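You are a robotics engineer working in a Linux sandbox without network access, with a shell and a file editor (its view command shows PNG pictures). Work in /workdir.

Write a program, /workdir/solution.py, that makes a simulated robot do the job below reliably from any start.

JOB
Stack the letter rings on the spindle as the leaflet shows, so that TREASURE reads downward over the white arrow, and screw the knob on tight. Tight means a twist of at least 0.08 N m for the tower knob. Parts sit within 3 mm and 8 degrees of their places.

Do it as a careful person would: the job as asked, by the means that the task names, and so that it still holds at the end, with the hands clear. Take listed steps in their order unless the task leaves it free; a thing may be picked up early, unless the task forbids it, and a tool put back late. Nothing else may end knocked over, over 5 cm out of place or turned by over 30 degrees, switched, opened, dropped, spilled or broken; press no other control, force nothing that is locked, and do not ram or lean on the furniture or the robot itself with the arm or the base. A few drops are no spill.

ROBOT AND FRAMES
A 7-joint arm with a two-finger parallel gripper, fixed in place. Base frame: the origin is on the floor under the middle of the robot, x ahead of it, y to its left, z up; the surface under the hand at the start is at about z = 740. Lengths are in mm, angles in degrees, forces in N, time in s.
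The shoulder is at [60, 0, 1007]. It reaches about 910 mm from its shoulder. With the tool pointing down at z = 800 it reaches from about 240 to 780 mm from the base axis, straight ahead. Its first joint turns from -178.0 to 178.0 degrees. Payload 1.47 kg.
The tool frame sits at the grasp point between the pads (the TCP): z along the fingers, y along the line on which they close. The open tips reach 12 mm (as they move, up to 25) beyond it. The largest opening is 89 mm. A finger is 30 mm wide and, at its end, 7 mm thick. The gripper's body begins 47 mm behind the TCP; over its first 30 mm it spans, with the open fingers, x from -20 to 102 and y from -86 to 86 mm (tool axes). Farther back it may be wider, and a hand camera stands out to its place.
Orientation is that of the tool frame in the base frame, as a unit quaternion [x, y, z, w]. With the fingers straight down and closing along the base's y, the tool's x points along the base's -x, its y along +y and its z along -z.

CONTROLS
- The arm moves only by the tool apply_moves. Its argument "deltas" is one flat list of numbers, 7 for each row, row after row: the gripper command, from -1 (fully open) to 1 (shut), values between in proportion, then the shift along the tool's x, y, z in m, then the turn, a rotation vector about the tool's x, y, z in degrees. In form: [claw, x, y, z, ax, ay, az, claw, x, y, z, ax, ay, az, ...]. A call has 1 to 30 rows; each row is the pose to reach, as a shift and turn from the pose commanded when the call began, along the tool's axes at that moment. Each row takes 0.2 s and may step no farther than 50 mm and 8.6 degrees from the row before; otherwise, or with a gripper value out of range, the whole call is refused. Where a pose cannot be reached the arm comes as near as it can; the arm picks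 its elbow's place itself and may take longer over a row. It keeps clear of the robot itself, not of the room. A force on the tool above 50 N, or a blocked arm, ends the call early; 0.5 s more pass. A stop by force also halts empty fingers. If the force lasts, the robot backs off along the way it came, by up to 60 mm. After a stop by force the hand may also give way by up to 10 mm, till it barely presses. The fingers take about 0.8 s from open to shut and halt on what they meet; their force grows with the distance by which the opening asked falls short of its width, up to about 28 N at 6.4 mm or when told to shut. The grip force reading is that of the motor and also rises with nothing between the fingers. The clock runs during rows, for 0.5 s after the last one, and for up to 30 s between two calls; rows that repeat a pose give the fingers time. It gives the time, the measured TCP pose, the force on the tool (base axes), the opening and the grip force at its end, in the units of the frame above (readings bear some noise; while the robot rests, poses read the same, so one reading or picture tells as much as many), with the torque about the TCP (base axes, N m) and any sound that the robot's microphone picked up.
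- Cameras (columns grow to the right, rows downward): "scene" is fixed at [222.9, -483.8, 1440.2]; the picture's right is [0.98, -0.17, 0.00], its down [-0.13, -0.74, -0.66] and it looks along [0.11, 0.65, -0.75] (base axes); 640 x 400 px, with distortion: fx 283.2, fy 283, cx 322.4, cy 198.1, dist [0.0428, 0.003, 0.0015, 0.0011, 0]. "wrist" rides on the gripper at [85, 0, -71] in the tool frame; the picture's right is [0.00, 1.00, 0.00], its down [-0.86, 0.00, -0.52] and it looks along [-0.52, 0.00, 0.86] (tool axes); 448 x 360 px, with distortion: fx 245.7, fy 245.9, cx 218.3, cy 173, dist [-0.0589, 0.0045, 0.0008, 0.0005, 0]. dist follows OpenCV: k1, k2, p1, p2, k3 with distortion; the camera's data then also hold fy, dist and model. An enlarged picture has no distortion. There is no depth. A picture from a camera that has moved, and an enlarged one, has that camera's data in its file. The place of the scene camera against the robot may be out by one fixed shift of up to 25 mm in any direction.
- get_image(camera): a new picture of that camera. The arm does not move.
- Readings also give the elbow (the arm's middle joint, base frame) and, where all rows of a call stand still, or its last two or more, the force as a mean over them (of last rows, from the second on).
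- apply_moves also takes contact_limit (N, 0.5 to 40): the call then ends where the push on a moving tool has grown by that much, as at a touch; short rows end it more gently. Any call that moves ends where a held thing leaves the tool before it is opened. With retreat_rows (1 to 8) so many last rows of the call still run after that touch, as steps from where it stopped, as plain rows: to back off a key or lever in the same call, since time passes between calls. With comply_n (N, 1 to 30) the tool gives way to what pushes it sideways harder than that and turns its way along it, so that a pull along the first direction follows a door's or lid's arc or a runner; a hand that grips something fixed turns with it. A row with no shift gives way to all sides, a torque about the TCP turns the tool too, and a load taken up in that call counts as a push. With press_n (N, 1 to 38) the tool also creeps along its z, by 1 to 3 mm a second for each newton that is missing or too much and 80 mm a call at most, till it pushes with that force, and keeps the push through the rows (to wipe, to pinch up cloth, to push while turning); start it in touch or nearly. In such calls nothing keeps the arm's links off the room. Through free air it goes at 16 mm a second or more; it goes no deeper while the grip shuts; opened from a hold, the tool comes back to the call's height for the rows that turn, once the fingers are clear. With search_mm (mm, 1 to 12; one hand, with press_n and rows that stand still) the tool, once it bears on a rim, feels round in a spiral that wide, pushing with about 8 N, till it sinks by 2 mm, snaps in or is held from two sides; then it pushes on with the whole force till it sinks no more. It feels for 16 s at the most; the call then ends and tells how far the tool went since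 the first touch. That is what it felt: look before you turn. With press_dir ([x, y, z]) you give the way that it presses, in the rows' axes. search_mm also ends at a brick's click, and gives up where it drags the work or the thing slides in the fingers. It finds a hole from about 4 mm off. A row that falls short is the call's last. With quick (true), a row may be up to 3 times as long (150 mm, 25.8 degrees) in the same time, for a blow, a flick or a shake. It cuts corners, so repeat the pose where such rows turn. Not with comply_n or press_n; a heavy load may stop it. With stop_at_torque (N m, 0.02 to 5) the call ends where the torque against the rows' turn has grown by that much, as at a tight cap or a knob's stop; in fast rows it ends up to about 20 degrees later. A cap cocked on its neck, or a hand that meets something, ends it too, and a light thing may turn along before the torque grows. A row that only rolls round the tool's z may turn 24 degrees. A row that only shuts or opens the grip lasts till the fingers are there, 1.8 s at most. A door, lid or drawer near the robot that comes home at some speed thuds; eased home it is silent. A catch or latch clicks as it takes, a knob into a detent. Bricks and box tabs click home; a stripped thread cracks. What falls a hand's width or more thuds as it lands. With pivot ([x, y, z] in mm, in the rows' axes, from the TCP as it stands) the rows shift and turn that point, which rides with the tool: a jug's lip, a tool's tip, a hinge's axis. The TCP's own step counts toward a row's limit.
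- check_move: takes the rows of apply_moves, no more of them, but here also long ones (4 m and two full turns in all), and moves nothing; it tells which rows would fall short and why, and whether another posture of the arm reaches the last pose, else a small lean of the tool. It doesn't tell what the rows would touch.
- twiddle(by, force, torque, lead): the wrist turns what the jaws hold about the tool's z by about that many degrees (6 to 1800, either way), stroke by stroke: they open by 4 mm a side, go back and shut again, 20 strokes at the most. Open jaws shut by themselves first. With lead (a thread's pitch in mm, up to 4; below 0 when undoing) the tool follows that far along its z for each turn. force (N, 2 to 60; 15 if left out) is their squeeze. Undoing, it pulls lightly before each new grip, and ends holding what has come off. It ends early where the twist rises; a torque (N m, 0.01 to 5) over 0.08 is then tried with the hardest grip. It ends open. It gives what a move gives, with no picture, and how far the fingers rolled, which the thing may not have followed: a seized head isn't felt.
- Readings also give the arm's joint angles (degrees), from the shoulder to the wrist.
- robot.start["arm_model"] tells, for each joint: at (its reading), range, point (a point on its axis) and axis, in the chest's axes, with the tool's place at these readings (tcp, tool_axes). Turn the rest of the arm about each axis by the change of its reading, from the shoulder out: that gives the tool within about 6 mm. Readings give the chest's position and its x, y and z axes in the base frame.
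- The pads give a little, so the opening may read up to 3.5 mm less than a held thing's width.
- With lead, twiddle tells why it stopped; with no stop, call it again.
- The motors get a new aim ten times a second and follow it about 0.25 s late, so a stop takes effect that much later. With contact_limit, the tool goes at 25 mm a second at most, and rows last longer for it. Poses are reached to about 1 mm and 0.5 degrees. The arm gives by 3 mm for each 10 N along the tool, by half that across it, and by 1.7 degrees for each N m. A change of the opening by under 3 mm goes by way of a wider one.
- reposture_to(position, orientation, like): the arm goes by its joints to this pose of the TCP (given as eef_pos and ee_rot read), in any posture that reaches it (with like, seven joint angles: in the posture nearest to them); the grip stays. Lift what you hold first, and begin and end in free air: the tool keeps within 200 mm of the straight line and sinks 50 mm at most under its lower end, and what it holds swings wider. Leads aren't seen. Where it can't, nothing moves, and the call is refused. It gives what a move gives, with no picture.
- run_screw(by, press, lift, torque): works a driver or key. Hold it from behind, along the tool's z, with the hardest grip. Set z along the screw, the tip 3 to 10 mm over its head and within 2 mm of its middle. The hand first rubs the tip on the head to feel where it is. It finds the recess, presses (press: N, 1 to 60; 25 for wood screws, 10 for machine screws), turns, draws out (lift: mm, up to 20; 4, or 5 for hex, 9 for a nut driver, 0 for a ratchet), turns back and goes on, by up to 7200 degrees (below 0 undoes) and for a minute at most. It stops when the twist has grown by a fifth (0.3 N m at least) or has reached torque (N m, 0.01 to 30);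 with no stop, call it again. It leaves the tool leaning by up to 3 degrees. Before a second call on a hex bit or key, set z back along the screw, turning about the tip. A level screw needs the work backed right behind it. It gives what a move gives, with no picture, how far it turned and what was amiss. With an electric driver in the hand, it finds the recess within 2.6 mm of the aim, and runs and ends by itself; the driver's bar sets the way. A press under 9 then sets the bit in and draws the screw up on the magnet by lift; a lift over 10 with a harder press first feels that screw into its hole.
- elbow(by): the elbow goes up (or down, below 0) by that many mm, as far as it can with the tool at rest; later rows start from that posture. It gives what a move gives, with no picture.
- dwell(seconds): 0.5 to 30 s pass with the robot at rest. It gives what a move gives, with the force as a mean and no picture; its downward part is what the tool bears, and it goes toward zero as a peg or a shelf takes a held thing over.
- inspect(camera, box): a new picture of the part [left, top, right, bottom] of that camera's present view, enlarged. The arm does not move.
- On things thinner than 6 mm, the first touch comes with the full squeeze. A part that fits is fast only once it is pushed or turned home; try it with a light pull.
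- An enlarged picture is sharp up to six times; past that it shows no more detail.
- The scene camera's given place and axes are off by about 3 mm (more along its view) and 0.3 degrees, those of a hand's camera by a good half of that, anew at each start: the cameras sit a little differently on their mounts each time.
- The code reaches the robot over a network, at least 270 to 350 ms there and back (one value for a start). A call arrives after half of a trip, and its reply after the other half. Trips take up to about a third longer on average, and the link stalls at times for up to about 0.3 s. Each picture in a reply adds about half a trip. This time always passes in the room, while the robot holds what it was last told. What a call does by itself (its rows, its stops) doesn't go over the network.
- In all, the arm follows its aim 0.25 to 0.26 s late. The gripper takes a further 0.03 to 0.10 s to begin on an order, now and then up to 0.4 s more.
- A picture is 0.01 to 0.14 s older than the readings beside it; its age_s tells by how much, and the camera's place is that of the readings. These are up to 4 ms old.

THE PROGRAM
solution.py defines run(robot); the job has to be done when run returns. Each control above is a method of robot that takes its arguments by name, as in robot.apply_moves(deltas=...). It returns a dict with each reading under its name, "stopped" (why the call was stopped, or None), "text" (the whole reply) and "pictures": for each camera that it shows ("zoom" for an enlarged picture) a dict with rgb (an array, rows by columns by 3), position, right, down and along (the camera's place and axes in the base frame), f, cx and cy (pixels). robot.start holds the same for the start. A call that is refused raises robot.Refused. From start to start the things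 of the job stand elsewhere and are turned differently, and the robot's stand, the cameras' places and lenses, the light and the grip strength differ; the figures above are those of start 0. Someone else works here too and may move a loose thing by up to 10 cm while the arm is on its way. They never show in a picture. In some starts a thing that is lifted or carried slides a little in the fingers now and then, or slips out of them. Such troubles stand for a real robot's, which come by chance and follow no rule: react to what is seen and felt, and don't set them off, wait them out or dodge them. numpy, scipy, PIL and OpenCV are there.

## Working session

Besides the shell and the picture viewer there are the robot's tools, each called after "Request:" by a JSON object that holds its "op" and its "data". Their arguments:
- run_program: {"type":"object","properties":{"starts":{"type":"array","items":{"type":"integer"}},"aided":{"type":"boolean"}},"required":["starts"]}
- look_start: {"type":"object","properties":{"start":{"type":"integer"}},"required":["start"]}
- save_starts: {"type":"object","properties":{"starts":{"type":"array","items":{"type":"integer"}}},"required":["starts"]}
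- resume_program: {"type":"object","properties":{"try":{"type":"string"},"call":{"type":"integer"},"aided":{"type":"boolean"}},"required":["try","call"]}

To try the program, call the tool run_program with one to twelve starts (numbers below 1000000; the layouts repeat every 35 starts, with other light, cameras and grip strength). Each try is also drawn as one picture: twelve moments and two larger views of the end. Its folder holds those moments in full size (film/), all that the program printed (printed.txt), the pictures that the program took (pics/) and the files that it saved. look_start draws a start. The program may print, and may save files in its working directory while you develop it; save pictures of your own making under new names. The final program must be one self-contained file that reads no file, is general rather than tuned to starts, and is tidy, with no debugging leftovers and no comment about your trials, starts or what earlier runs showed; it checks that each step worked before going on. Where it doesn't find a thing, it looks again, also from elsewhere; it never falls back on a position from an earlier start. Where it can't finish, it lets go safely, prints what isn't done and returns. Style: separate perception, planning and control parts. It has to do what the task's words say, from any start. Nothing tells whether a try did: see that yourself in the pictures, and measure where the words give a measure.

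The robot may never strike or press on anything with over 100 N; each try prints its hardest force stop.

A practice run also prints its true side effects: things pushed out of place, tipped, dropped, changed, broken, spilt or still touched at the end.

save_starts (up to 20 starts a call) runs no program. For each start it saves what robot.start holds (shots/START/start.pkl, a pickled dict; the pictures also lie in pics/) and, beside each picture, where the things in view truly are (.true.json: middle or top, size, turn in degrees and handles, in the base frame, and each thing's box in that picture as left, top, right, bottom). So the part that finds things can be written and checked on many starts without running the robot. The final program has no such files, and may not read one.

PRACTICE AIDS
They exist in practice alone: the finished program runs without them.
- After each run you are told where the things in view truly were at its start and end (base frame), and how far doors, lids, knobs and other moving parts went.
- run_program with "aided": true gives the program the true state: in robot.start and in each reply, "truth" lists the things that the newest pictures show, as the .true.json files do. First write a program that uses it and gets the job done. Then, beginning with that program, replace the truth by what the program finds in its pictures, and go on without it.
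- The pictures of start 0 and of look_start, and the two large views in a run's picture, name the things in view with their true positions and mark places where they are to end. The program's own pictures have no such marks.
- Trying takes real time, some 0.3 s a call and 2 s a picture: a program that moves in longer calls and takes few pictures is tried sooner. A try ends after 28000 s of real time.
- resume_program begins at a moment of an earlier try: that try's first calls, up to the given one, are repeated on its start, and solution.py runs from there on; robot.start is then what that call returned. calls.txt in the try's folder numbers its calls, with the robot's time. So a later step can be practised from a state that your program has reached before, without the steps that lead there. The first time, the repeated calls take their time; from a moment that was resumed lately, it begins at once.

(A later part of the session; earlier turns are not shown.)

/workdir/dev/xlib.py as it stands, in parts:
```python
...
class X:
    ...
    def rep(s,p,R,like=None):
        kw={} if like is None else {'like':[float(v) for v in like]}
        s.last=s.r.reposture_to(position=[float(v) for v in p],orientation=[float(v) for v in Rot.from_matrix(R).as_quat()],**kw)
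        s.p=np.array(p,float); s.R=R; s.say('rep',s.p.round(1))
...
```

View /workdir/pics/t.png

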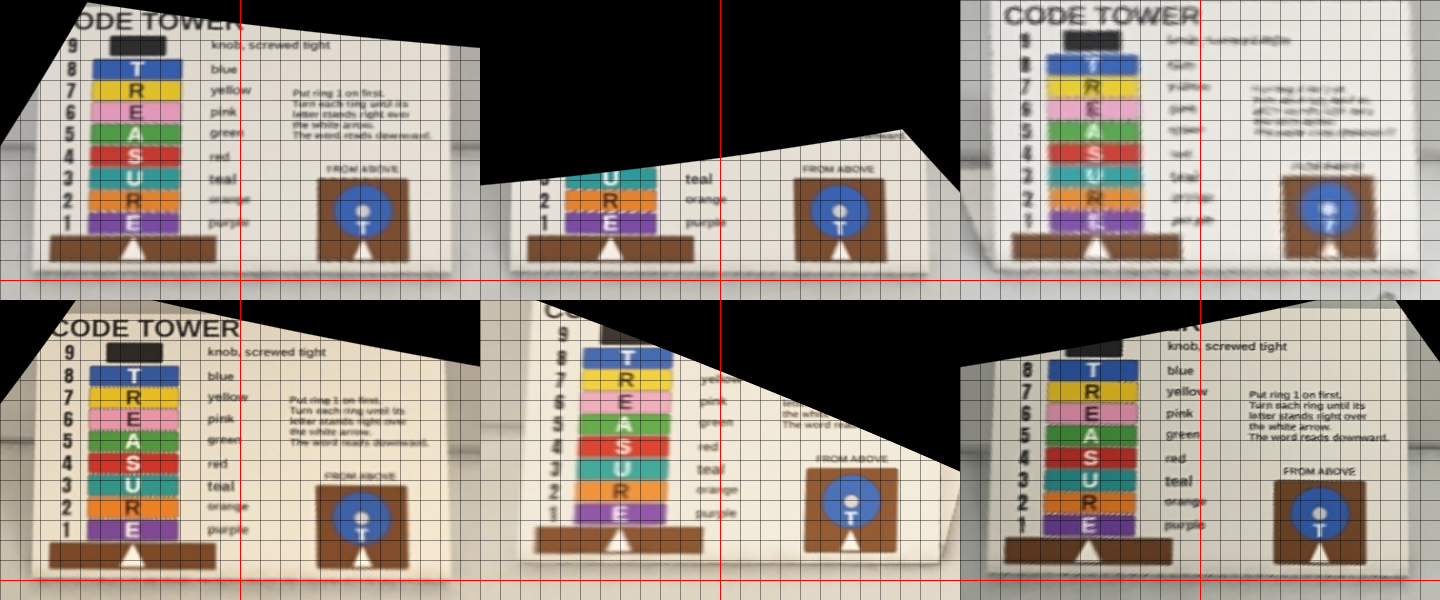

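```bash
cd /workdir; sed -n '/^def run/,$p' runs/009_start0/solution.py; cut -c1-260 runs/009_start0/printed.txt | tail -42
```

```text
def run(robot):
    x=X(robot); x.g=1
    def truth(name):
        r=robot.get_image(camera='wrist'); x.save(name,r['pictures']['wrist'])
        T=[t for t in r['truth'] if np.hypot(t['centre'][0]-595,t['centre'][1]-200)<60]
        print('TRUTH',[(t['centre'],t['yaw']) for t in T[-3:]], 'wall',round(time.time()-t0))
    t0=time.time()
    def roll(by,step,g,lead=0,pre=0,**kw):
        n=int(np.ceil(abs(by)/step))
        rows=[[g,0,0,0,0,0,0]]*pre+[[g,0,0,lead*by*(i+1)/n/360/1000,0,0,by*(i+1)/n] for i in range(n)]
        x.last=robot.apply_moves(deltas=[float(v) for r in rows for v in r],**kw); x.sync()
        x.say('roll',by,x.last['stopped'],x.last.get('sound'),x.last.get("joints allow a turn about the tool's z of"))
        return x.last['stopped']
    q7=lambda: x.last['joint angles'][6]
    roll(280,24,1,1.25,pre=1,stop_at_torque=0.1); truth('a')
    roll(-280,24,G(40),pre=1)
    for k in range(3):
        s=roll(100,4,1,1.25,pre=1,stop_at_torque=0.06); truth('b')
        if s: break
    for k in range(3): 
        r=robot.dwell(seconds=0.5); print(r['moment'],r['contact_force'])
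    for k in range(6):
        roll(1.5,0.5,1); truth('c')
        print([robot.dwell(seconds=0.5)['moment'][2] for _ in range(2)])
roll 280 None None [70.0, -310.0] t 272.4 pos [595.5, 201.0, 903.3] rerr [0. 0. 0.] F [-0.2, -0.2, 1.9] M [-0.02, 0.02, 0.0] op 30.0 28.1 q [64.1, 34.1, -54.4, 96.5, 30.3, 65.3, 117.6]
TRUTH [([595.0, 201.0, 863.0], -91.0), ([595.0, 201.0, 882.0], 123.0), ([595.0, 201.0, 811.0], -91.0)] wall 19
roll -280 None None [350.0, -30.0] t 276.7 pos [596.0, 200.6, 902.7] rerr [0. 0. 0.] F [0.9, 0.3, 0.5] M [-0.01, 0.01, -0.04] op 39.9 0.0 q [27.8, 22.8, -8.5, 98.1, 3.9, 59.2, -145.6]
roll 100 stopped in row 26: the torque grew by the amount asked; the commanded pose is now the measured one None [250.0, -130.0] t 283.3 pos [595.0, 200.2, 902.4] rerr [0. 0. 0.] F [0.4, -0.2, 0.1] M [-0.08, -0.05, -0.08] op 29.3 27.8 q [40.1, 24.1, -22.9, 98.
TRUTH [([595.0, 201.0, 863.0], -91.0), ([595.0, 201.0, 881.0], 24.0), ([595.0, 201.0, 811.0], -91.0)] wall 62
[-0.12, -0.19, 0.05] [-0.9, -0.7, 0.2]
[-0.09, -0.19, 0.08] [-1.4, 1.1, -0.2]
[-0.1, -0.11, 0.06] [-1.3, 0.6, -0.2]
roll 1.5 None None [250.0, -130.0] t 289.2 pos [595.0, 200.2, 902.4] rerr [0. 0. 0.] F [-0.5, 0.0, 0.4] M [-0.01, 0.04, 0.11] op 29.3 27.6 q [40.4, 24.1, -23.1, 98.1, 10.2, 59.7, -50.0]
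TRUTH [([595.0, 201.0, 863.0], -91.0), ([595.0, 201.0, 881.0], 22.0), ([595.0, 201.0, 811.0], -91.0)] wall 101
[0.09, 0.08]
roll 1.5 None None [250.0, -130.0] t 293.8 pos [595.0, 200.2, 902.4] rerr [0. 0. 0.] F [-0.7, 0.2, 0.1] M [-0.01, -0.03, 0.12] op 29.3 28.1 q [40.5, 24.1, -23.3, 98.1, 10.3, 59.7, -48.7]
TRUTH [([595.0, 201.0, 863.0], -91.0), ([595.0, 201.0, 881.0], 20.0), ([595.0, 201.0, 811.0], -91.0)] wall 130
[0.1, 0.1]
roll 1.5 None None [250.0, -140.0] t 298.4 pos [595.0, 200.2, 902.4] rerr [0. 0. 0.] F [1.0, 0.0, -0.1] M [0.01, 0.01, 0.1] op 29.3 27.6 q [40.6, 24.2, -23.4, 98.1, 10.5, 59.8, -47.4]
TRUTH [([595.0, 201.0, 863.0], -91.0), ([595.0, 201.0, 881.0], 18.0), ([595.0, 201.0, 811.0], -91.0)] wall 156
[0.1, 0.09]
roll 1.5 None None [250.0, -140.0] t 302.9 pos [595.0, 200.2, 902.4] rerr [0. 0. 0.] F [0.2, -0.6, -0.4] M [-0.02, 0.0, 0.13] op 29.3 27.7 q [40.7, 24.3, -23.6, 98.0, 10.6, 59.9, -46.1]
TRUTH [([595.0, 201.0, 863.0], -91.0), ([595.0, 201.0, 881.0], 17.0), ([595.0, 201.0, 811.0], -91.0)] wall 182
[0.1, 0.09]
roll 1.5 None None [240.0, -140.0] t 307.5 pos [595.0, 200.2, 902.4] rerr [0. 0. 0.] F [1.1, 0.1, 1.5] M [0.02, 0.01, 0.1] op 29.3 28.0 q [40.9, 24.3, -23.8, 98.0, 10.8, 59.9, -44.4]
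TRUTH [([595.0, 201.0, 863.0], -91.0), ([595.0, 201.0, 881.0], 15.0), ([595.0, 201.0, 811.0], -91.0)] wall 215
[0.08, 0.14]
roll 1.5 None None [240.0, -140.0] t 312.0 pos [595.0, 200.2, 902.4] rerr [0. 0. 0.] F [0.0, -0.5, 0.2] M [0.01, -0.01, 0.14] op 29.3 27.8 q [41.0, 24.4, -24.0, 97.9, 10.9, 60.0, -43.0]
TRUTH [([595.0, 201.0, 863.0], -91.0), ([595.0, 201.0, 881.0], 13.0), ([595.0, 201.0, 811.0], -91.0)] wall 250
[0.09, 0.1]
```

```bash
mkdir -p /workdir/src; cd /workdir; cat > src/1_things.py <<'E'
"""Stack the letter rings of the code tower as its leaflet shows and screw the knob on tight.

Lengths are in mm, angles in degrees, forces in N and torques in N m. Poses are in the robot's base frame.
The parts of this file: the things of the job, geometry, perception, planning, control, and the job itself.
"""
import functools
from dataclasses import dataclass, field, replace

import cv2
import numpy as np
from scipy.ndimage import gaussian_filter1d, maximum_filter
from scipy.optimize import least_squares, linear_sum_assignment, minimize
from scipy.spatial.transform import Rotation

# =====================================================================================================================
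# The things of the job
# =====================================================================================================================

WORD = "TREASURE"
KNOB, BASE, LEAFLET = "knob", "base", "leaflet"
TABLE_Z = 740.0

# A ring's frame lies at its middle, with x toward the first of its letters.
# Each ring: its colour, its letters (counter-clockwise from above), and whether they are light (1) or dark (-1).
RINGS = {
    "purple": ((135, 80, 185), "EUWGDHRAMNV", 1),
    "orange": ((250, 140, 60), "RKFHUVMGYDW", -1),
    "teal": ((60, 165, 160), "UAFHBTRVSGY", 1),
    "red": ((210, 65, 60), "SHANFLTYPMC", 1),
    "green": ((85, 160, 70), "AUJKNECWVGR", 1),
    "pink": ((255, 165, 205), "EBYHSMNJKFP", -1),
    "yellow": ((245, 210, 60), "RKPAEFVNMUD", -1),
    "blue": ((65, 105, 200), "TLSEHDANKCB", 1),
}
RING_RADIUS, RING_HEIGHT = 24.0, 13.0
RING_FLATS = np.arange(15.0, 360.0, 30.0)  # headings, in the ring's frame, at which the jaws lie flat on its rim
LETTER_RADIUS, LETTER_PITCH = 17.65, 360.0 / 11

# The strokes of the printed letters, as x y pairs in tenths of a millimetre (y runs down the letter).
FONT = {
    "A": "-24 31 0 -40 25 30; -14 10 14 10",
    "B": "-21 28 -21 -29 10 -29 21 -19 14 -3 26 15 13 29 -21 28; -20 -2 3 -2",
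    "C": "24 -19 11 -30 -8 -29 -23 -13 -22 14 -6 28 11 29 25 17",
    "D": "-21 29 -21 -30 6 -29 23 -15 24 9 14 24 -19 32",
    "E": "22 -29 -18 -29 -18 29 24 28; -18 0 18 0",
    "F": "20 -29 -16 -30 -15 28; -15 3 19 3",
    "G": "22 -20 8 -30 -10 -29 -25 -15 -26 8 -19 22 3 32 25 20 26 4 9 3",
    "H": "-21 -33 -21 29; 22 -33 22 29; -21 -1 22 -2",
    "J": "0 -29 14 -32 14 19 1 31 -12 25 -17 19",
    "K": "-21 -30 -21 29; 22 -31 -19 7; -3 -4 25 31",
    "L": "-15 -34 -15 28 22 28",
    "M": "-27 27 -27 -28 -20 -27 0 26 23 -32 28 -28 28 27",
    "N": "-22 27 -22 -28 -19 -32 16 26 23 27 22 -29",
    "P": "-18 28 -18 -30 10 -30 23 -19 22 -5 12 3 -17 5",
    "R": "-21 32 -21 -29 11 -29 23 -20 23 -8 11 3 -21 2; 7 3 25 31",
    "S": "20 -22 8 -31 -8 -31 -19 -19 -16 -7 21 4 24 18 11 29 -7 29 -20 20",
    "T": "-22 -28 24 -29; 1 -28 2 33",
    "U": "-22 -33 -21 17 -8 29 7 29 22 17 22 -33",
    "V": "-23 -32 1 36 25 -33",
    "W": "-37 -32 -19 39 1 -37 21 39 39 -33",
    "Y": "-23 -35 1 5 24 -35; 1 2 1 29",
}

# The knob's frame lies at its middle.
KNOB_RADIUS, KNOB_HEIGHT = 15.0, 18.0
THREAD_LEAD = 1.25

# The base's frame lies at the foot of the spindle, with x toward the arrow. Heights are above that.
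BASE_HALF, BASE_HEIGHT = 53.0, 25.0
BASE_RGB = (135, 85, 60)
SPINDLE_RADIUS, SHAFT_TOP, SPINDLE_TOP = 6.0, 103.0, 117.0

# The leaflet's frame lies at the middle of its lower edge, with x to its back.
# Places on it are given as (to the right, up from the table).
LEAFLET_HALF, LEAFLET_HEIGHT, LEAFLET_SLOPE = 210.0, 270.0, 0.51
LEAFLET_BARS = [(-106.0, 50.0 + 22.0 * i) for i in range(len(WORD))]


# =====================================================================================================================
# Geometry
# =====================================================================================================================

UP = np.array([0.0, 0.0, 1.0])


def wrap(angle, period=360.0):
    return (angle + period / 2) % period - period / 2


def toward(heading):
    """Level unit vectors for these headings."""
    angle = np.radians(heading)
    return np.stack([np.cos(angle), np.sin(angle), np.zeros_like(angle)], axis=-1)


def heading_of(vector):
    return float(np.degrees(np.arctan2(vector[1], vector[0])))


def turn(rotation_vector):
    return Rotation.from_rotvec(np.array(rotation_vector, float), degrees=True).as_matrix()


def level_distance(a, b):
    return float(np.hypot(a[0] - b[0], a[1] - b[1]))


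class Pose:
    """A frame: its origin p and its axes R. Calling it maps points out of that frame."""

    def __init__(self, p, R=None):
        self.p = np.array(p, float)
        self.R = np.eye(3) if R is None else np.array(R, float)

    @classmethod
    def level(cls, p, heading=0.0):
        return cls(p, turn(heading * UP))

    def __call__(self, points):
        return np.asarray(points, float) @ self.R.T + self.p

    def __mul__(self, other):
        return Pose(self(other.p), self.R @ other.R)

    def inverse(self):
        return Pose(-self.p @ self.R, self.R.T)

    def moved(self, shift, rotation_vector=(0, 0, 0)):
        """This frame, shifted and turned about its own origin along the outer axes."""
        return Pose(self.p + shift, turn(rotation_vector) @ self.R)

    def step_to(self, other):
        """The shift and the rotation vector that lead to the other frame, along this frame's axes."""
        step = self.inverse() * other
        return step.p, Rotation.from_matrix(step.R).as_rotvec(degrees=True)

    @property
    def heading(self):
        return heading_of(self.R[:, 0])

    @property
    def tilt(self):
        return float(np.degrees(np.arccos(np.clip(self.R[2, 2], -1, 1))))


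E
cat > src/2_perception.py <<'E'
# =====================================================================================================================
# Perception
# =====================================================================================================================

NO_CORRECTION = np.zeros(6)


class View:
    """A picture with its camera. mount corrects the camera's given pose: a shift and a turn along its own axes."""

    def __init__(self, picture, mount=NO_CORRECTION):
        self.picture = picture
        self.rgb = np.asarray(picture["rgb"], np.float32)
        axes = np.column_stack([picture["right"], picture["down"], picture["along"]])
        self.camera = Pose(picture["position"], axes) * Pose(mount[:3], turn(mount[3:]))
        self.focal = np.array([picture["f"], picture.get("fy") or picture["f"]])
        self.centre = np.array([picture["cx"], picture["cy"]])
        self.distortion = np.zeros(5) if picture.get("dist") is None else np.asarray(picture["dist"], float)
        self.size = np.array(self.rgb.shape[1::-1])

    @functools.cached_property
    def grey(self):
        return self.rgb.mean(axis=2)

    @functools.cached_property
    def shade(self):
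        """The logarithm of each pixel's colour against that of the table, which fills most of a picture."""
        logs = np.log(self.rgb + 12)
        bright = self.grey >= 0.6 * np.percentile(self.grey, 90)
        return logs - np.median(logs[bright], axis=0)

    @functools.cached_property
    def tint(self):
        return self.shade - self.shade.mean(axis=2, keepdims=True)

    def project(self, points):
        local = self.camera.inverse()(points)
        depth = np.maximum(local[..., 2], 1e-3)
        x, y = np.clip(local[..., 0] / depth, -2, 2), np.clip(local[..., 1] / depth, -2, 2)
        k1, k2, p1, p2, k3 = self.distortion
        r2 = x * x + y * y
        gain = 1 + r2 * (k1 + r2 * (k2 + r2 * k3))
        bent = [x * gain + 2 * p1 * x * y + p2 * (r2 + 2 * x * x), y * gain + 2 * p2 * x * y + p1 * (r2 + 2 * y * y)]
        return np.stack(bent, axis=-1) * self.focal + self.centre

    def at_height(self, pixels, z):
        """Where the rays through these pixels reach the height z."""
        ideal = cv2.undistortPoints(((pixels - self.centre) / self.focal)[:, None], np.eye(3), self.distortion)[:, 0]
        rays = np.column_stack([ideal, np.ones(len(ideal))]) @ self.camera.R.T
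        return self.camera.p + rays * ((z - self.camera.p[2]) / np.minimum(rays[:, 2:], -1e-3))

    def shows(self, points, border=0):
        pixels = self.project(points)
        return np.all((pixels >= border) & (pixels <= self.size - 1 - border), axis=-1)

    def sample(self, image, points):
        """The values of an image of this view at a two-dimensional array of points."""
        pixels = self.project(points).astype(np.float32)
        return cv2.remap(image, pixels[..., 0], pixels[..., 1], cv2.INTER_LINEAR, borderMode=cv2.BORDER_REPLICATE)

    def box_round(self, point, radius):
        """The part of the picture to enlarge for a ball round this point."""
        depth = max(self.camera.inverse()(point)[2], radius)
        half = self.size / 2 * np.clip(radius * self.focal[0] / depth / (self.size[1] / 2), 1 / 6, 1)
        middle = np.clip(self.project(point), half, self.size - half)
        return [int(round(v)) for v in (*(middle - half), *(middle + half))]


def grid(half_x, half_y, step):
    """A level grid of points round the origin; rows run along y and columns along x."""
    nx, ny = int(round(half_x / step)), int(round(half_y / step))
    x, y = np.meshgrid(np.arange(-nx, nx + 1) * step, np.arange(-ny, ny + 1) * step)
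    return np.stack([x, y, np.zeros_like(x)], axis=-1)


def hue_of(rgb):
    logs = np.log(np.array(rgb, float) + 12)
    return (logs - logs.mean()) / np.linalg.norm(logs - logs.mean())


# ---- Where things may lie --------------------------------------------------------------------------------------------

MAP_STEP = 2.5


def band_mean(image, inner, outer):
    """For each cell of a table map, the mean over the cells that lie between these distances from it."""
    distance = np.linalg.norm(grid(outer, outer, MAP_STEP), axis=-1)
    kernel = ((distance >= inner) & (distance <= outer)).astype(np.float32)
    return cv2.filter2D(image, -1, kernel / kernel.sum())


def likely_places(view, names):
    """For each named thing, the points of the table that look like it, as (score, point) with the best first."""
    points = grid(650, 1000, MAP_STEP) + [350, 0, TABLE_Z + RING_HEIGHT]
    seen = view.shows(points, border=3)
    tint, dark = view.sample(view.tint, points), -view.sample(view.shade, points).mean(axis=2)
    colourful = np.linalg.norm(tint, axis=2)
    unlike_table = np.minimum(colourful / 0.2 + np.maximum(dark - 0.3, 0) / 0.4, 1)

    def coloured_as(rgb, spread):
        along = tint @ hue_of(rgb).astype(np.float32)
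        return np.minimum(colourful / 0.14, 1) * (along > colourful * np.cos(np.radians(spread)))

    found = {}
    for name in names:
        if name == KNOB:
            black = np.clip((dark - 0.25) / 0.3, 0, 1) * (colourful < 0.2)
            score = band_mean(black, 0, 13) - band_mean(unlike_table, 24, 32)
        elif name == BASE:
            brown = coloured_as(BASE_RGB, 35) * (dark > 0.1)
            score = band_mean(brown, 26, 52) - band_mean(brown, 80, 100)
        else:
            score = band_mean(coloured_as(RINGS[name][0], 32), 8, 22) - band_mean(unlike_table, 31, 39)
        score = np.where(seen, score, 0)
        peaks = (score > 0.3) & (score == maximum_filter(score, 41 if name == BASE else 17))
        found[name] = sorted(zip(score[peaks], points[peaks]), key=lambda place: -place[0])[:3]
    return found


def middle_of_work(view):
    """Roughly the middle of the scattered rings, or None."""
    best = [places[0][1] for places in likely_places(view, RINGS).values() if places]
    return np.median(best, axis=0) if len(best) >= 3 else None


# ---- Rings -----------------------------------------------------------------------------------------------------------

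FACE_STEP, CELL_STEP = 0.5, 0.2
LETTER_FRAMES = [Pose.level(toward(k * LETTER_PITCH) * LETTER_RADIUS + UP * RING_HEIGHT / 2, k * LETTER_PITCH)
                 * Pose([0, 0, 0], [[0, 1, 0], [1, 0, 0], [0, 0, -1]]) for k in range(11)]
LETTER_POINTS = np.array([frame.p for frame in LETTER_FRAMES])

# How far a fit may leave its first guess: x, y, z, and the turns about these axes.
LYING = np.array([20, 20, 0.01, 0.01, 0.01, 20])
LOOSE = np.array([20, 20, 20, 10, 10, 20])


def ink(letter, points, softness):
    """How much of a letter's print lies at these points of its own frame, from 0 to 1."""
    xy = points[..., :2]
    distance = np.full(xy.shape[:-1], np.inf)
    for stroke in FONT[letter].split(";"):
        corners = np.array(stroke.split(), float).reshape(-1, 2) / 10
        for a, b in zip(corners, corners[1:]):
            along = np.clip((xy - a) @ (b - a) / ((b - a) @ (b - a)), 0, 1)
            distance = np.minimum(distance, np.linalg.norm(xy - a - along[..., None] * (b - a), axis=-1))
    inside = np.minimum(0.66 - distance, 3.36 - np.abs(xy[..., 1]))
    return np.clip(inside / softness + 0.5, 0, 1).astype(np.float32)


@functools.cache
def letter_template(letter):
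    return ink(letter, grid(4.6 if letter == "W" else 3.8, 4.2, CELL_STEP), 0.5)


@functools.cache
def face_template(name):
    """The print on a ring's face, with a mean of zero over the lettered band, and the mask of that band."""
    _, letters, lightness = RINGS[name]
    points = grid(22, 22, FACE_STEP)
    face = sum(ink(letter, frame.inverse()(points), 1.2) for letter, frame in zip(letters, LETTER_FRAMES))
    band = (np.abs(np.linalg.norm(points, axis=-1) - LETTER_RADIUS) < 4).astype(np.float32)
    face = lightness * band * (face - face[band > 0].mean())
    return face / np.linalg.norm(face), band


def match_face(view, name, guess, reach, spin):
    """The pose within reach (mm) and spin (degrees) of the guess at which the ring's print fits best."""
    face, band = face_template(name)
    points = grid(22 + reach, 22 + reach, FACE_STEP) + UP * RING_HEIGHT / 2
    patch = view.sample(view.grey, guess(points))
    patch = cv2.GaussianBlur(patch, (0, 0), 0.8) - cv2.GaussianBlur(patch, (0, 0), 4)
    patch /= np.sqrt(cv2.GaussianBlur(patch * patch, (0, 0), 5) + 9)
    energy = np.sqrt(np.maximum(cv2.matchTemplate(patch * patch, band, cv2.TM_CCORR), 1))
    half = len(face) // 2
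    matches = []
    for angle in np.arange(-spin, spin + 1, 3.0):
        turned = cv2.warpAffine(face, cv2.getRotationMatrix2D((half, half), -angle, 1), face.shape)
        _, score, _, (column, row) = cv2.minMaxLoc(cv2.matchTemplate(patch, turned, cv2.TM_CCORR) / energy)
        matches.append((score, angle, column, row))
    _, angle, column, row = max(matches)
    return guess * Pose.level(points[row + half, column + half] * [1, 1, 0], angle)


def summit(scores):
    """The best score of a square table, and its offset in cells from the table's middle, finer than a cell."""
    _, best, _, (column, row) = cv2.minMaxLoc(scores)
    if not (0 < row < len(scores) - 1 and 0 < column < len(scores) - 1):
        return 0.0, np.zeros(2)
    sides = np.array([scores[row, [column - 1, column + 1]], scores[[row - 1, row + 1], column]])
    fraction = (sides[:, 1] - sides[:, 0]) / (2 * (2 * best - sides.sum(axis=1)) + 1e-9)
    return best, np.array([column, row]) + fraction - len(scores) // 2


def find_letters(view, name, pose):
    """The letters that show close to where this pose puts them: their points on the ring and their pixels."""
    _, letters, lightness = RINGS[name]
    points, pixels = [], []
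    for letter, frame in zip(letters, LETTER_FRAMES):
        template = letter_template(letter)
        half = np.array(template.shape[::-1]) // 2 * CELL_STEP + 1.6
        cell = view.sample(view.grey, (pose * frame)(grid(*half, CELL_STEP)))
        score, offset = summit(lightness * cv2.matchTemplate(cell, template, cv2.TM_CCOEFF_NORMED))
        if score > 0.7:
            points.append(frame.p)
            pixels.append(view.project((pose * frame)([*offset * CELL_STEP, 0])))
    return np.array(points), np.array(pixels)


def read_ring(view, name, guess, freedom=LYING, reach=10.0, spin=180.0):
    """The pose of the named ring near the guess, by its letters; None if they aren't seen there."""
    first = pose = match_face(view, name, guess, reach, spin)
    for _ in range(3):
        points, pixels = find_letters(view, name, pose)
        if len(points) < 4:
            return None

        def misfit(change):
            errors = view.project(first.moved(change[:3], change[3:])(points)) - pixels
            return np.r_[errors.ravel() / 0.3, change / freedom]

        change = least_squares(misfit, np.zeros(6), loss="soft_l1").x
        pose = first.moved(change[:3], change[3:])
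    return pose if len(points) >= 7 else None


def calibrate_mount(name, sightings):
    """The hand camera's correction and the ring's pose, from (view, pose) sightings of one ring from several sides.

    None if the sightings don't agree."""
    first = sightings[0][1]
    letters = [(view.picture, *find_letters(view, name, pose)) for view, pose in sightings]
    expected = np.array([2.5, 2.5, 2.5, 0.2, 0.2, 0.2, 20, 20, 1, 20])

    def ring(values):
        return first.moved(values[6:9], values[9] * UP)

    def errors(values):
        return np.concatenate([(View(picture, values[:6]).project(ring(values)(points)) - pixels).ravel()
                               for picture, points, pixels in letters])

    values = least_squares(lambda v: np.r_[errors(v) / 1.0, v / expected], np.zeros(10)).x
    return (values[:6], ring(values)) if np.sqrt(np.mean(errors(values) ** 2)) < 1.2 else None


# ---- Knob and base ---------------------------------------------------------------------------------------------------

def fit_outline(view, pose, outline, reaches, turns):
    """Slide a level pose, and turn it if it turns, till its outline lies on edges that are darker inside.

    outline(pose) gives points and their outward directions. Also tells which points found their edge."""
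    image = np.log(view.grey + 12)
    for reach in reaches:
        points, outward = outline(pose)
        offsets = np.arange(-reach - 1.5, reach + 1.51, 0.1)
        lines = view.sample(image, points[:, None] + outward[:, None] * offsets[:, None])
        slopes = gaussian_filter1d(lines, 4, axis=1, order=1)[:, 15:-15] * 10
        found = offsets[15:-15][slopes.argmax(axis=1)]
        clear = (slopes.max(axis=1) > 0.08) & view.shows(points, border=2)
        lever = np.radians(np.cross(points - pose.p, outward)[:, 2]) * turns
        effect = np.column_stack([outward[:, :2], lever])
        change = np.zeros(3)
        for loss in ("soft_l1", "cauchy"):
            change = least_squares(lambda c: np.r_[(effect @ c - found)[clear], 0.02 * c], change,
                                   loss=loss, f_scale=0.3).x
        pose = pose.moved([*change[:2], 0], change[2] * UP)
    return pose, clear & (np.abs(effect @ change - found) < 0.7)


def read_knob(view, guess, reach=8.0, headings=np.arange(0.0, 360.0, 5.0)):
    """The pose of an upright knob near the guess and at its height, by its outline on these sides; or None."""
    outward = toward(headings)

    def outline(pose):
        rim = pose.p + outward * KNOB_RADIUS
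        faces_camera = np.sum((view.camera.p - rim) * outward, axis=1) > 0
        return rim + np.where(faces_camera, -0.5, 0.5)[:, None] * UP * KNOB_HEIGHT, outward

    pose, fits = fit_outline(view, Pose.level(guess.p), outline, (reach, 3, 1.5), turns=False)
    top = view.sample(view.rgb, pose.p + grid(9, 9, 1.0) + UP * KNOB_HEIGHT / 2)
    logs = np.log(np.median(top, axis=(0, 1)) + 12)
    return pose if fits.mean() > 0.6 and np.ptp(logs) < 0.4 else None


def arrow_contrast(view, pose):
    """How much brighter than the wood beside it the place of the base's arrow is."""
    along = np.arange(39.0, 49.0)
    points = np.stack(np.broadcast_arrays(along, np.array([[-11], [-1.5], [1.5], [11]]), 0), axis=-1)
    logs = np.log(view.sample(view.rgb, pose(points)).min(axis=2) + 12)
    return float(np.median(logs[1:3].max(axis=0) - logs[[0, 3]].max(axis=0)))


def match_square(view, guess, reach):
    """The pose within reach of the guess at which a square of the base's size best covers something brown."""
    step = 2.0
    points = grid(76 + reach, 76 + reach, step)
    logs = np.log(view.sample(view.rgb, guess(points)) + 12)
    brown = logs @ hue_of(BASE_RGB).astype(np.float32)
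    brown = np.clip((brown - np.percentile(brown, 30)) / 0.15, 0, 1).astype(np.float32)
    cells = grid(76, 76, step)
    half = len(cells) // 2
    matches = []
    for angle in np.arange(-45.0, 45.0, 3.0):
        extent = np.abs(cells @ turn(angle * UP)).max(axis=-1)
        kernel = np.where(extent < BASE_HALF, extent > 30, -1.0 * (extent < BASE_HALF + 16)).astype(np.float32)
        _, score, _, (column, row) = cv2.minMaxLoc(cv2.matchTemplate(brown, kernel, cv2.TM_CCORR))
        matches.append((score, angle, column, row))
    _, angle, column, row = max(matches)
    return guess * Pose.level(points[row + half, column + half], angle)


def read_base(view, guess, reach=0.0):
    """The base's pose by the edges of its top, or None. Without a reach the guess has to be right to a few mm.

    Where the arrow is hidden, the heading is the one nearest to the guess. Also tells whether the arrow showed."""
    pose = match_square(view, guess, reach) if reach else guess
    outward = np.repeat(toward(np.arange(4) * 90.0), 24, axis=0)
    rim = outward * BASE_HALF + np.cross(UP, outward) * np.tile(np.linspace(-48, 48, 24), 4)[:, None]
    stands_out = outward @ pose.inverse()(view.camera.p) < BASE_HALF

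    def outline(pose):
        return pose(rim[stands_out]), outward[stands_out] @ pose.R.T

    pose, fits = fit_outline(view, pose, outline, (7, 3, 1.5), turns=True)
    if np.min(np.abs(outward[stands_out][fits, :2]).sum(axis=0)) < 12:
        return None, False
    choices = [pose * Pose.level([0, 0, 0], quarter * 90) for quarter in range(4)]
    contrasts = [arrow_contrast(view, choice) for choice in choices]
    if contrasts[0] < 0.3 and max(contrasts) > 0.45:
        return choices[int(np.argmax(contrasts))], True
    return pose, contrasts[0] >= 0.3


# ---- Leaflet ---------------------------------------------------------------------------------------------------------

def on_leaflet(places):
    right, up = np.array(places, float).T
    return np.column_stack([LEAFLET_SLOPE * up, -right, up])


def read_leaflet(view):
    """The leaflet's pose and the colours of its rings from the bottom up; None if it isn't wholly in view."""
    rows = [up for _, up in LEAFLET_BARS]
    printed = on_leaflet([(right, up) for right in (-143, -124, -88, -69) for up in rows]
                         + [(right, 24) for right in (-184, -160, -135, -80, -55, -32)]
                         + [(right, up) for right in (85, 160) for up in (18, 40, 64, 87)])
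    blank = on_leaflet([(right, up) for right in (-160, -52, 10) for up in rows]
                       + [(right, 3) for right in (-170, -110, -50, 90, 150)] + [(-140, 224), (-72, 224)]
                       + [(right, up) for right in (67, 178) for up in (20, 52, 85)] + [(90, 104), (155, 104)])
    points = np.vstack([printed, blank])
    weights = np.r_[np.full(len(printed), 1 / len(printed)), np.full(len(blank), -1 / len(blank))]
    colourful = np.minimum(np.linalg.norm(view.tint, axis=2) / 0.25, 1)
    smooth = cv2.GaussianBlur(colourful, (0, 0), 1.5)

    def scores(origins, heading):
        placed = origins[:, None] + points @ turn(heading * UP).T
        return (view.sample(smooth, placed) * view.shows(placed)) @ weights

    anchor = on_leaflet([(-124, rows[2])])[0]
    pixels = np.argwhere(smooth[::3, ::3] > 0.9)[:, ::-1] * 3.0
    if not len(pixels):
        return None
    anchors = view.at_height(pixels, TABLE_Z + anchor[2])
    trials = []
    for heading in heading_of(view.camera.R[:, 2]) + np.arange(-80, 81, 4):
        origins = anchors - turn(heading * UP) @ anchor
        values = scores(origins, heading)
        trials.append((values.max(), *origins[values.argmax(), :2], heading))
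    first = np.array(max(trials)[1:])
    fit = minimize(lambda v: -scores(np.array([[v[0], v[1], TABLE_Z]]), v[2])[0], first, method="Nelder-Mead",
                   options={"initial_simplex": first + np.vstack([np.zeros(3), np.diag([5, 5, 2])])})
    pose = Pose.level([*fit.x[:2], TABLE_Z], fit.x[2])
    bars = np.array([pose(on_leaflet([(right + side, up) for side in (-36, -28, -20, 20, 28, 36)]))
                     for right, up in LEAFLET_BARS])
    if -fit.fun < 0.65 or not view.shows(bars, border=2).all():
        return None
    tints = np.median(view.sample(view.tint, bars), axis=1)
    likeness = tints / np.linalg.norm(tints, axis=1, keepdims=True) @ np.array([hue_of(r[0]) for r in RINGS.values()]).T
    slots, colours = linear_sum_assignment(-likeness)
    return (pose, [list(RINGS)[c] for c in colours]) if likeness[slots, colours].min() > 0.85 else None


E
cat > dev/load.py <<'E'
import glob,pickle,json,time,sys,warnings
exec(compile(''.join(open(f).read() for f in sorted(glob.glob('/workdir/src/[1-5]_*.py'))),'src','exec'))
def L(f): return pickle.load(open(f,'rb'))
np.set_printoptions(precision=2,suppress=True,linewidth=200)
RUNS=sorted(glob.glob('/workdir/runs/01[23]_start*'))
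def things(run):
    T=[t for t in L(run+'/sc.pkl')['truth'] if 'ring' in t['name'] or 'knob' in t['name']]
    return dict(zip(list(RINGS)+[KNOB],T))
E
cat > dev/t_surv.py <<'E'
exec(open('dev/load.py').read())
err=[]
for s in range(35):
    st=L(f'shots/{s}/start.pkl'); T=json.load(open(f'shots/{s}/pics/000_scene.true.json'))['things']
    P=np.array([t['centre'] for t in T if 'ring' in t['name']]); t0=time.time()
    m=middle_of_work(View(st['pictures']['scene']))
    err.append(None if m is None else round(level_distance(m,np.median(P,0))))
print(err,time.time()-t0)
for run in RUNS:
    T=things(run); print(run)
    for v in ('v0','v1','v2'):
        pic=L(f'{run}/{v}.pkl'); view=View(pic); F=likely_places(view,list(RINGS)+[KNOB,BASE]); out=''
        for n,pl in F.items():
            if n==BASE: out+=' B'+str([(round(float(s),2),p[:2].tolist()) for s,p in pl]); continue
            c=T[n]['centre']; out+=' '+n[:3]+':'
            out+=','.join((f'{s:.2f}({level_distance(p,c):.0f})' if level_distance(p,c)<15 else f'x{s:.2f}') for s,p in pl)
        t0=time.time(); r=read_leaflet(view)
        print('  ',out,'| leaf',r and (r[0].p[:2],round(r[0].heading,1),r[1]==list(RINGS)),round(time.time()-t0,1))
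E
python dev/t_surv.py
```

```text
[45, 81, 58, 62, 35, 57, 29, 72, 1, 88, 63, 65, 33, 94, 51, 89, 89, 110, 133, 51, 108, 37, 124, 70, 38, 64, 44, 82, 83, 44, 12, 78, 50, 101, 91] 3.007312774658203
/workdir/runs/012_start12
    pur:0.97(4) ora:x0.98,0.96(2),x0.67 tea:0.96(3) red:0.97(6),x0.67,x0.52 gre:0.91(5) pin:0.98(5),x0.41 yel:0.98(4),x0.96,x0.67 blu:x0.44 kno:x0.67,x0.60,x0.56 B[(0.83, [607.5, -92.5]), (0.53, [852.5, -270.0]), (0.37, [830.0, -80.0])] | leaf None 1.2
    pur:0.96(5) ora:x0.97,0.96(5),x0.61 tea:0.97(6) red:x0.60,x0.59,x0.57 gre:x0.36 pin:0.72(10) yel:0.97(6),x0.96,x0.60 blu:x0.57,x0.45,x0.44 kno:0.95(1),x0.61,x0.60 B[(0.88, [592.5, -97.5]), (0.57, [907.5, -15.0]), (0.56, [845.0, -285.0])] | leaf (array([ 778.89, -150.68]), 3.1, True) 1.8
    pur:0.92(8) ora:0.93(5),x0.53,x0.52 tea:0.74(9) red:x0.91,x0.52,x0.52 gre:0.94(4) pin:0.95(7) yel:x0.93,x0.52,x0.47 blu:0.97(4) kno:0.96(6),x0.62,x0.57 B[(0.86, [590.0, -95.0]), (0.55, [892.5, -60.0]), (0.53, [840.0, -302.5])] | leaf None 1.3
/workdir/runs/013_start1
    pur:0.95(8) ora:x0.98,x0.56,x0.55 tea:0.97(3) red:x0.56,x0.55,x0.52 gre: pin:0.98(4) yel:0.98(3),x0.55,x0.50 blu: kno:x0.66,x0.60,x0.59 B[(0.94, [657.5, -52.5]), (0.46, [900.0, -142.5])] | leaf None 1.0
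    pur: ora:0.97(5),x0.68,x0.58 tea:0.96(2) red:0.98(5),x0.97,x0.68 gre:0.69(9) pin:0.97(2),x0.44 yel:x0.97,x0.68,x0.58 blu:x0.62,0.33(13) kno:x0.62,x0.60,x0.59 B[(0.91, [657.5, -55.0]), (0.57, [895.0, 117.5]), (0.53, [897.5, -157.5])] | leaf (array([835.4 , -30.67]), 0.7, True) 1.7
    pur: ora:x0.74,x0.59,x0.59 tea:0.94(6),x0.32 red:0.96(4),x0.59,x0.59 gre:0.95(5) pin:0.94(5),x0.58 yel:0.74(7),x0.58,x0.55 blu:0.98(5) kno:0.95(3),x0.58,x0.57 B[(0.93, [657.5, -47.5]), (0.57, [890.0, 90.0]), (0.55, [892.5, -172.5])] | leaf None 1.1
/workdir/runs/013_start15
    pur:0.96(3) ora:x0.97,0.76(8),x0.76 tea:0.96(3) red:0.96(4),x0.58,x0.58 gre:0.95(4) pin:0.98(4) yel:0.97(4),x0.74,x0.59 blu:x0.56 kno:0.97(2),x0.60,x0.59 B[(0.96, [352.5, 632.5]), (0.58, [447.5, 782.5]), (0.53, [680.0, 627.5])] | leaf None 1.4
    pur:0.86(6) ora:0.94(4),x0.80,x0.59 tea: red:0.96(2),x0.58,x0.56 gre:0.75(5),x0.33,x0.33 pin:0.95(1),x0.32 yel:x0.94,0.80(3),x0.57 blu:0.75(5) kno:0.95(2),x0.76,x0.66 B[(0.97, [352.5, 635.0]), (0.67, [695.0, 1000.0]), (0.5, [700.0, 625.0])] | leaf (array([538.94, 648.43]), 57.5, True) 1.4
    pur:0.96(3) ora:0.94(4),x0.75,x0.57 tea:0.96(3) red:0.97(2),x0.57,x0.57 gre:0.95(5) pin:0.98(2) yel:x0.94,x0.57,x0.49 blu:0.96(4) kno:0.96(4),x0.59,x0.57 B[(0.95, [355.0, 635.0]), (0.46, [-280.0, 905.0]), (0.3, [257.5, 757.5])] | leaf None 0.9
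/workdir/runs/013_start17
    pur:0.93(9) ora:x0.98,x0.57,x0.56 tea:0.98(7) red:x0.57,x0.56,x0.50 gre: pin: yel:0.98(4),x0.56,x0.55 blu:0.76(7),x0.39 kno:0.78(4),x0.62,x0.61 B[(0.9, [602.5, -202.5]), (0.49, [842.5, -385.0])] | leaf None 0.8
    pur:0.96(7) ora:x0.96,0.72(8),x0.60 tea:0.97(4) red:x0.73,x0.60,x0.57 gre:0.51(6),x0.32 pin:0.97(2) yel:0.96(6),x0.64,x0.60 blu:0.66(7),x0.54,x0.31 kno:x0.63,x0.63,x0.61 B[(0.94, [592.5, -202.5]), (0.56, [900.0, -140.0]), (0.54, [832.5, -400.0])] | leaf (array([ 769.25, -264.  ]), 2.2, True) 1.5
    pur:0.92(9) ora:0.97(2),x0.56,x0.51 tea:0.96(7) red:x0.97,0.96(4),x0.56 gre:0.95(7) pin:x0.60 yel:x0.97,x0.51,x0.47 blu:0.97(0) kno:0.95(7),x0.61,x0.54 B[(0.93, [597.5, -195.0]), (0.52, [830.0, -417.5]), (0.51, [880.0, -172.5])] | leaf None 0.9
/workdir/runs/013_start19
    pur:0.96(3) ora:0.95(3),x0.92,x0.70 tea: red:0.97(3),x0.93,x0.60 gre:0.96(2) pin:0.96(1) yel:x0.95,0.92(4),x0.60 blu:0.95(2) kno:0.88(2),x0.61,x0.60 B[(0.95, [592.5, 300.0]), (0.62, [845.0, 227.5]), (0.32, [822.5, 457.5])] | leaf None 1.0
    pur:0.94(6) ora:0.94(6),x0.63,x0.59 tea: red:0.94(4),x0.85,x0.63 gre:0.97(3) pin:0.93(2) yel:x0.94,x0.63,x0.55 blu:0.98(2) kno:x0.59,0.51(2),x0.48 B[(0.86, [1000.0, 487.5]), (0.78, [602.5, 312.5]), (0.6, [405.0, 930.0])] | leaf (array([776.71, 344.48]), 1.1, True) 1.5
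    pur:0.92(8) ora:0.93(8),x0.53,x0.49 tea: red:0.95(0),x0.51,x0.47 gre:0.95(8) pin:x0.31 yel:x0.93,x0.52,x0.44 blu:0.98(5) kno:x0.61,x0.60,x0.42 B[(0.86, [587.5, 302.5])] | leaf None 0.4
/workdir/runs/013_start26
    pur:0.93(5) ora:x0.57,x0.56,x0.47 tea:0.96(2) red:x0.81,x0.56,x0.55 gre:0.92(3) pin:0.97(3) yel:x0.57,x0.47,x0.45 blu:x0.57 kno:0.97(5),x0.59,x0.56 B[(0.96, [650.0, 302.5]), (0.54, [890.0, 215.0]), (0.43, [712.5, -425.0])] | leaf None 0.9
    pur: ora:x0.92,0.78(3),x0.74 tea:0.88(6),x0.34 red:0.90(5),x0.78,x0.66 gre:0.90(5) pin:0.80(7) yel:0.92(5),x0.78,x0.66 blu:0.92(3) kno:0.69(4),x0.62,x0.62 B[(0.97, [642.5, 305.0]), (0.58, [895.0, 480.0]), (0.53, [897.5, 202.5])] | leaf None 1.1
    pur:0.91(4) ora:0.96(2),x0.73,x0.62 tea:0.92(7) red:x0.94,0.93(7),x0.62 gre:0.93(10) pin:0.91(9) yel:x0.96,x0.62,x0.51 blu:0.96(6) kno:x0.61,x0.58,x0.41 B[(0.97, [642.5, 302.5]), (0.53, [437.5, 930.0]), (0.48, [882.5, 187.5])] | leaf None 1.1
/workdir/runs/013_start30
    pur:0.95(4) ora:x0.95,x0.55,x0.54 tea:0.96(6) red:x0.55,x0.54,x0.53 gre:0.97(3) pin:0.98(6) yel:0.95(1),x0.50,x0.48 blu:0.95(4),x0.33,x0.32 kno:0.98(4),x0.63,x0.63 B[(0.96, [597.5, 202.5]), (0.69, [815.0, 122.5]), (0.47, [815.0, 395.0])] | leaf None 1.1
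    pur:0.96(2) ora:x0.98,0.96(4),x0.60 tea: red:0.98(1),x0.96,x0.60 gre:0.94(6),x0.35 pin:x0.36 yel:0.98(2),x0.96,x0.60 blu:0.97(5) kno:0.74(10),x0.60,x0.59 B[(0.95, [600.0, 205.0]), (0.66, [615.0, 832.5]), (0.59, [832.5, 105.0])] | leaf (array([761.56, 236.54]), -1.9, True) 1.2
    pur:0.95(10) ora:x0.97,0.80(11),x0.62 tea: red:0.97(4),x0.80,x0.62 gre:0.92(9) pin:0.77(11),x0.55 yel:0.97(7),x0.79,x0.62 blu:0.96(10) kno:x0.65,x0.59,x0.50 B[(0.96, [587.5, 200.0]), (0.61, [392.5, 857.5]), (0.59, [1000.0, 320.0])] | leaf None 1.4
/workdir/runs/013_start8
    pur:0.96(3) ora:x0.96,x0.60,x0.57 tea:0.92(7) red:0.96(2),x0.60,x0.57 gre:0.94(4) pin:0.96(1),x0.60 yel:0.96(1),x0.58,x0.53 blu:0.97(2),x0.56,x0.30 kno:0.96(4),x0.60,x0.59 B[(0.97, [645.0, -50.0]), (0.58, [897.5, -112.5]), (0.49, [880.0, 167.5])] | leaf None 1.2
    pur:0.96(2) ora:x0.70,x0.60,x0.57 tea: red:0.96(1),x0.60,x0.57 gre:0.60(7) pin:x0.85,0.32(11) yel:0.70(9),x0.59,x0.53 blu:0.97(1) kno:0.93(4),x0.60,x0.60 B[(0.96, [645.0, -47.5]), (0.57, [962.5, 135.0]), (0.56, [880.0, 135.0])] | leaf (array([822.55,   5.06]), 0.0, True) 1.0
    pur:0.96(5) ora:0.96(6),x0.59,x0.56 tea: red:0.97(1),x0.96,x0.59 gre:0.91(4) pin:x0.79 yel:x0.96,x0.59,x0.50 blu:0.97(4) kno:x0.65,x0.60,x0.55 B[(0.97, [655.0, -55.0]), (0.56, [962.5, 87.5]), (0.56, [880.0, 90.0])] | leaf None 2.1
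/workdir/runs/013_start9
    pur:0.96(2) ora:x0.97,0.87(4),x0.58 tea:0.97(3) red:x0.86,x0.58,x0.57 gre:0.90(3) pin:0.96(3) yel:0.97(2),x0.87,x0.55 blu:0.95(0),x0.58 kno:0.91(6),x0.59,x0.57 B[(0.97, [602.5, 305.0]), (0.65, [847.5, 162.5]), (0.55, [837.5, 435.0])] | leaf None 1.4
    pur:0.97(0) ora:x0.97,0.95(1),x0.65 tea:0.97(5) red:0.90(2),x0.65,x0.61 gre: pin: yel:0.97(4),x0.95,x0.63 blu:0.95(0),x0.39 kno:x0.59,x0.54,x0.45 B[(0.97, [595.0, 302.5]), (0.85, [1000.0, 430.0]), (0.59, [847.5, 420.0])] | leaf (array([785.95, 272.34]), -0.9, True) 1.0
    pur:0.89(6) ora:0.94(2),x0.75,x0.59 tea:0.94(4) red:0.96(2),x0.78,x0.59 gre:0.95(5) pin:0.84(8) yel:x0.94,x0.59,x0.56 blu:0.96(4) kno:0.96(6),x0.64,x0.59 B[(0.97, [605.0, 305.0]), (0.66, [390.0, 937.5]), (0.46, [855.0, 392.5])] | leaf None 1.0
```

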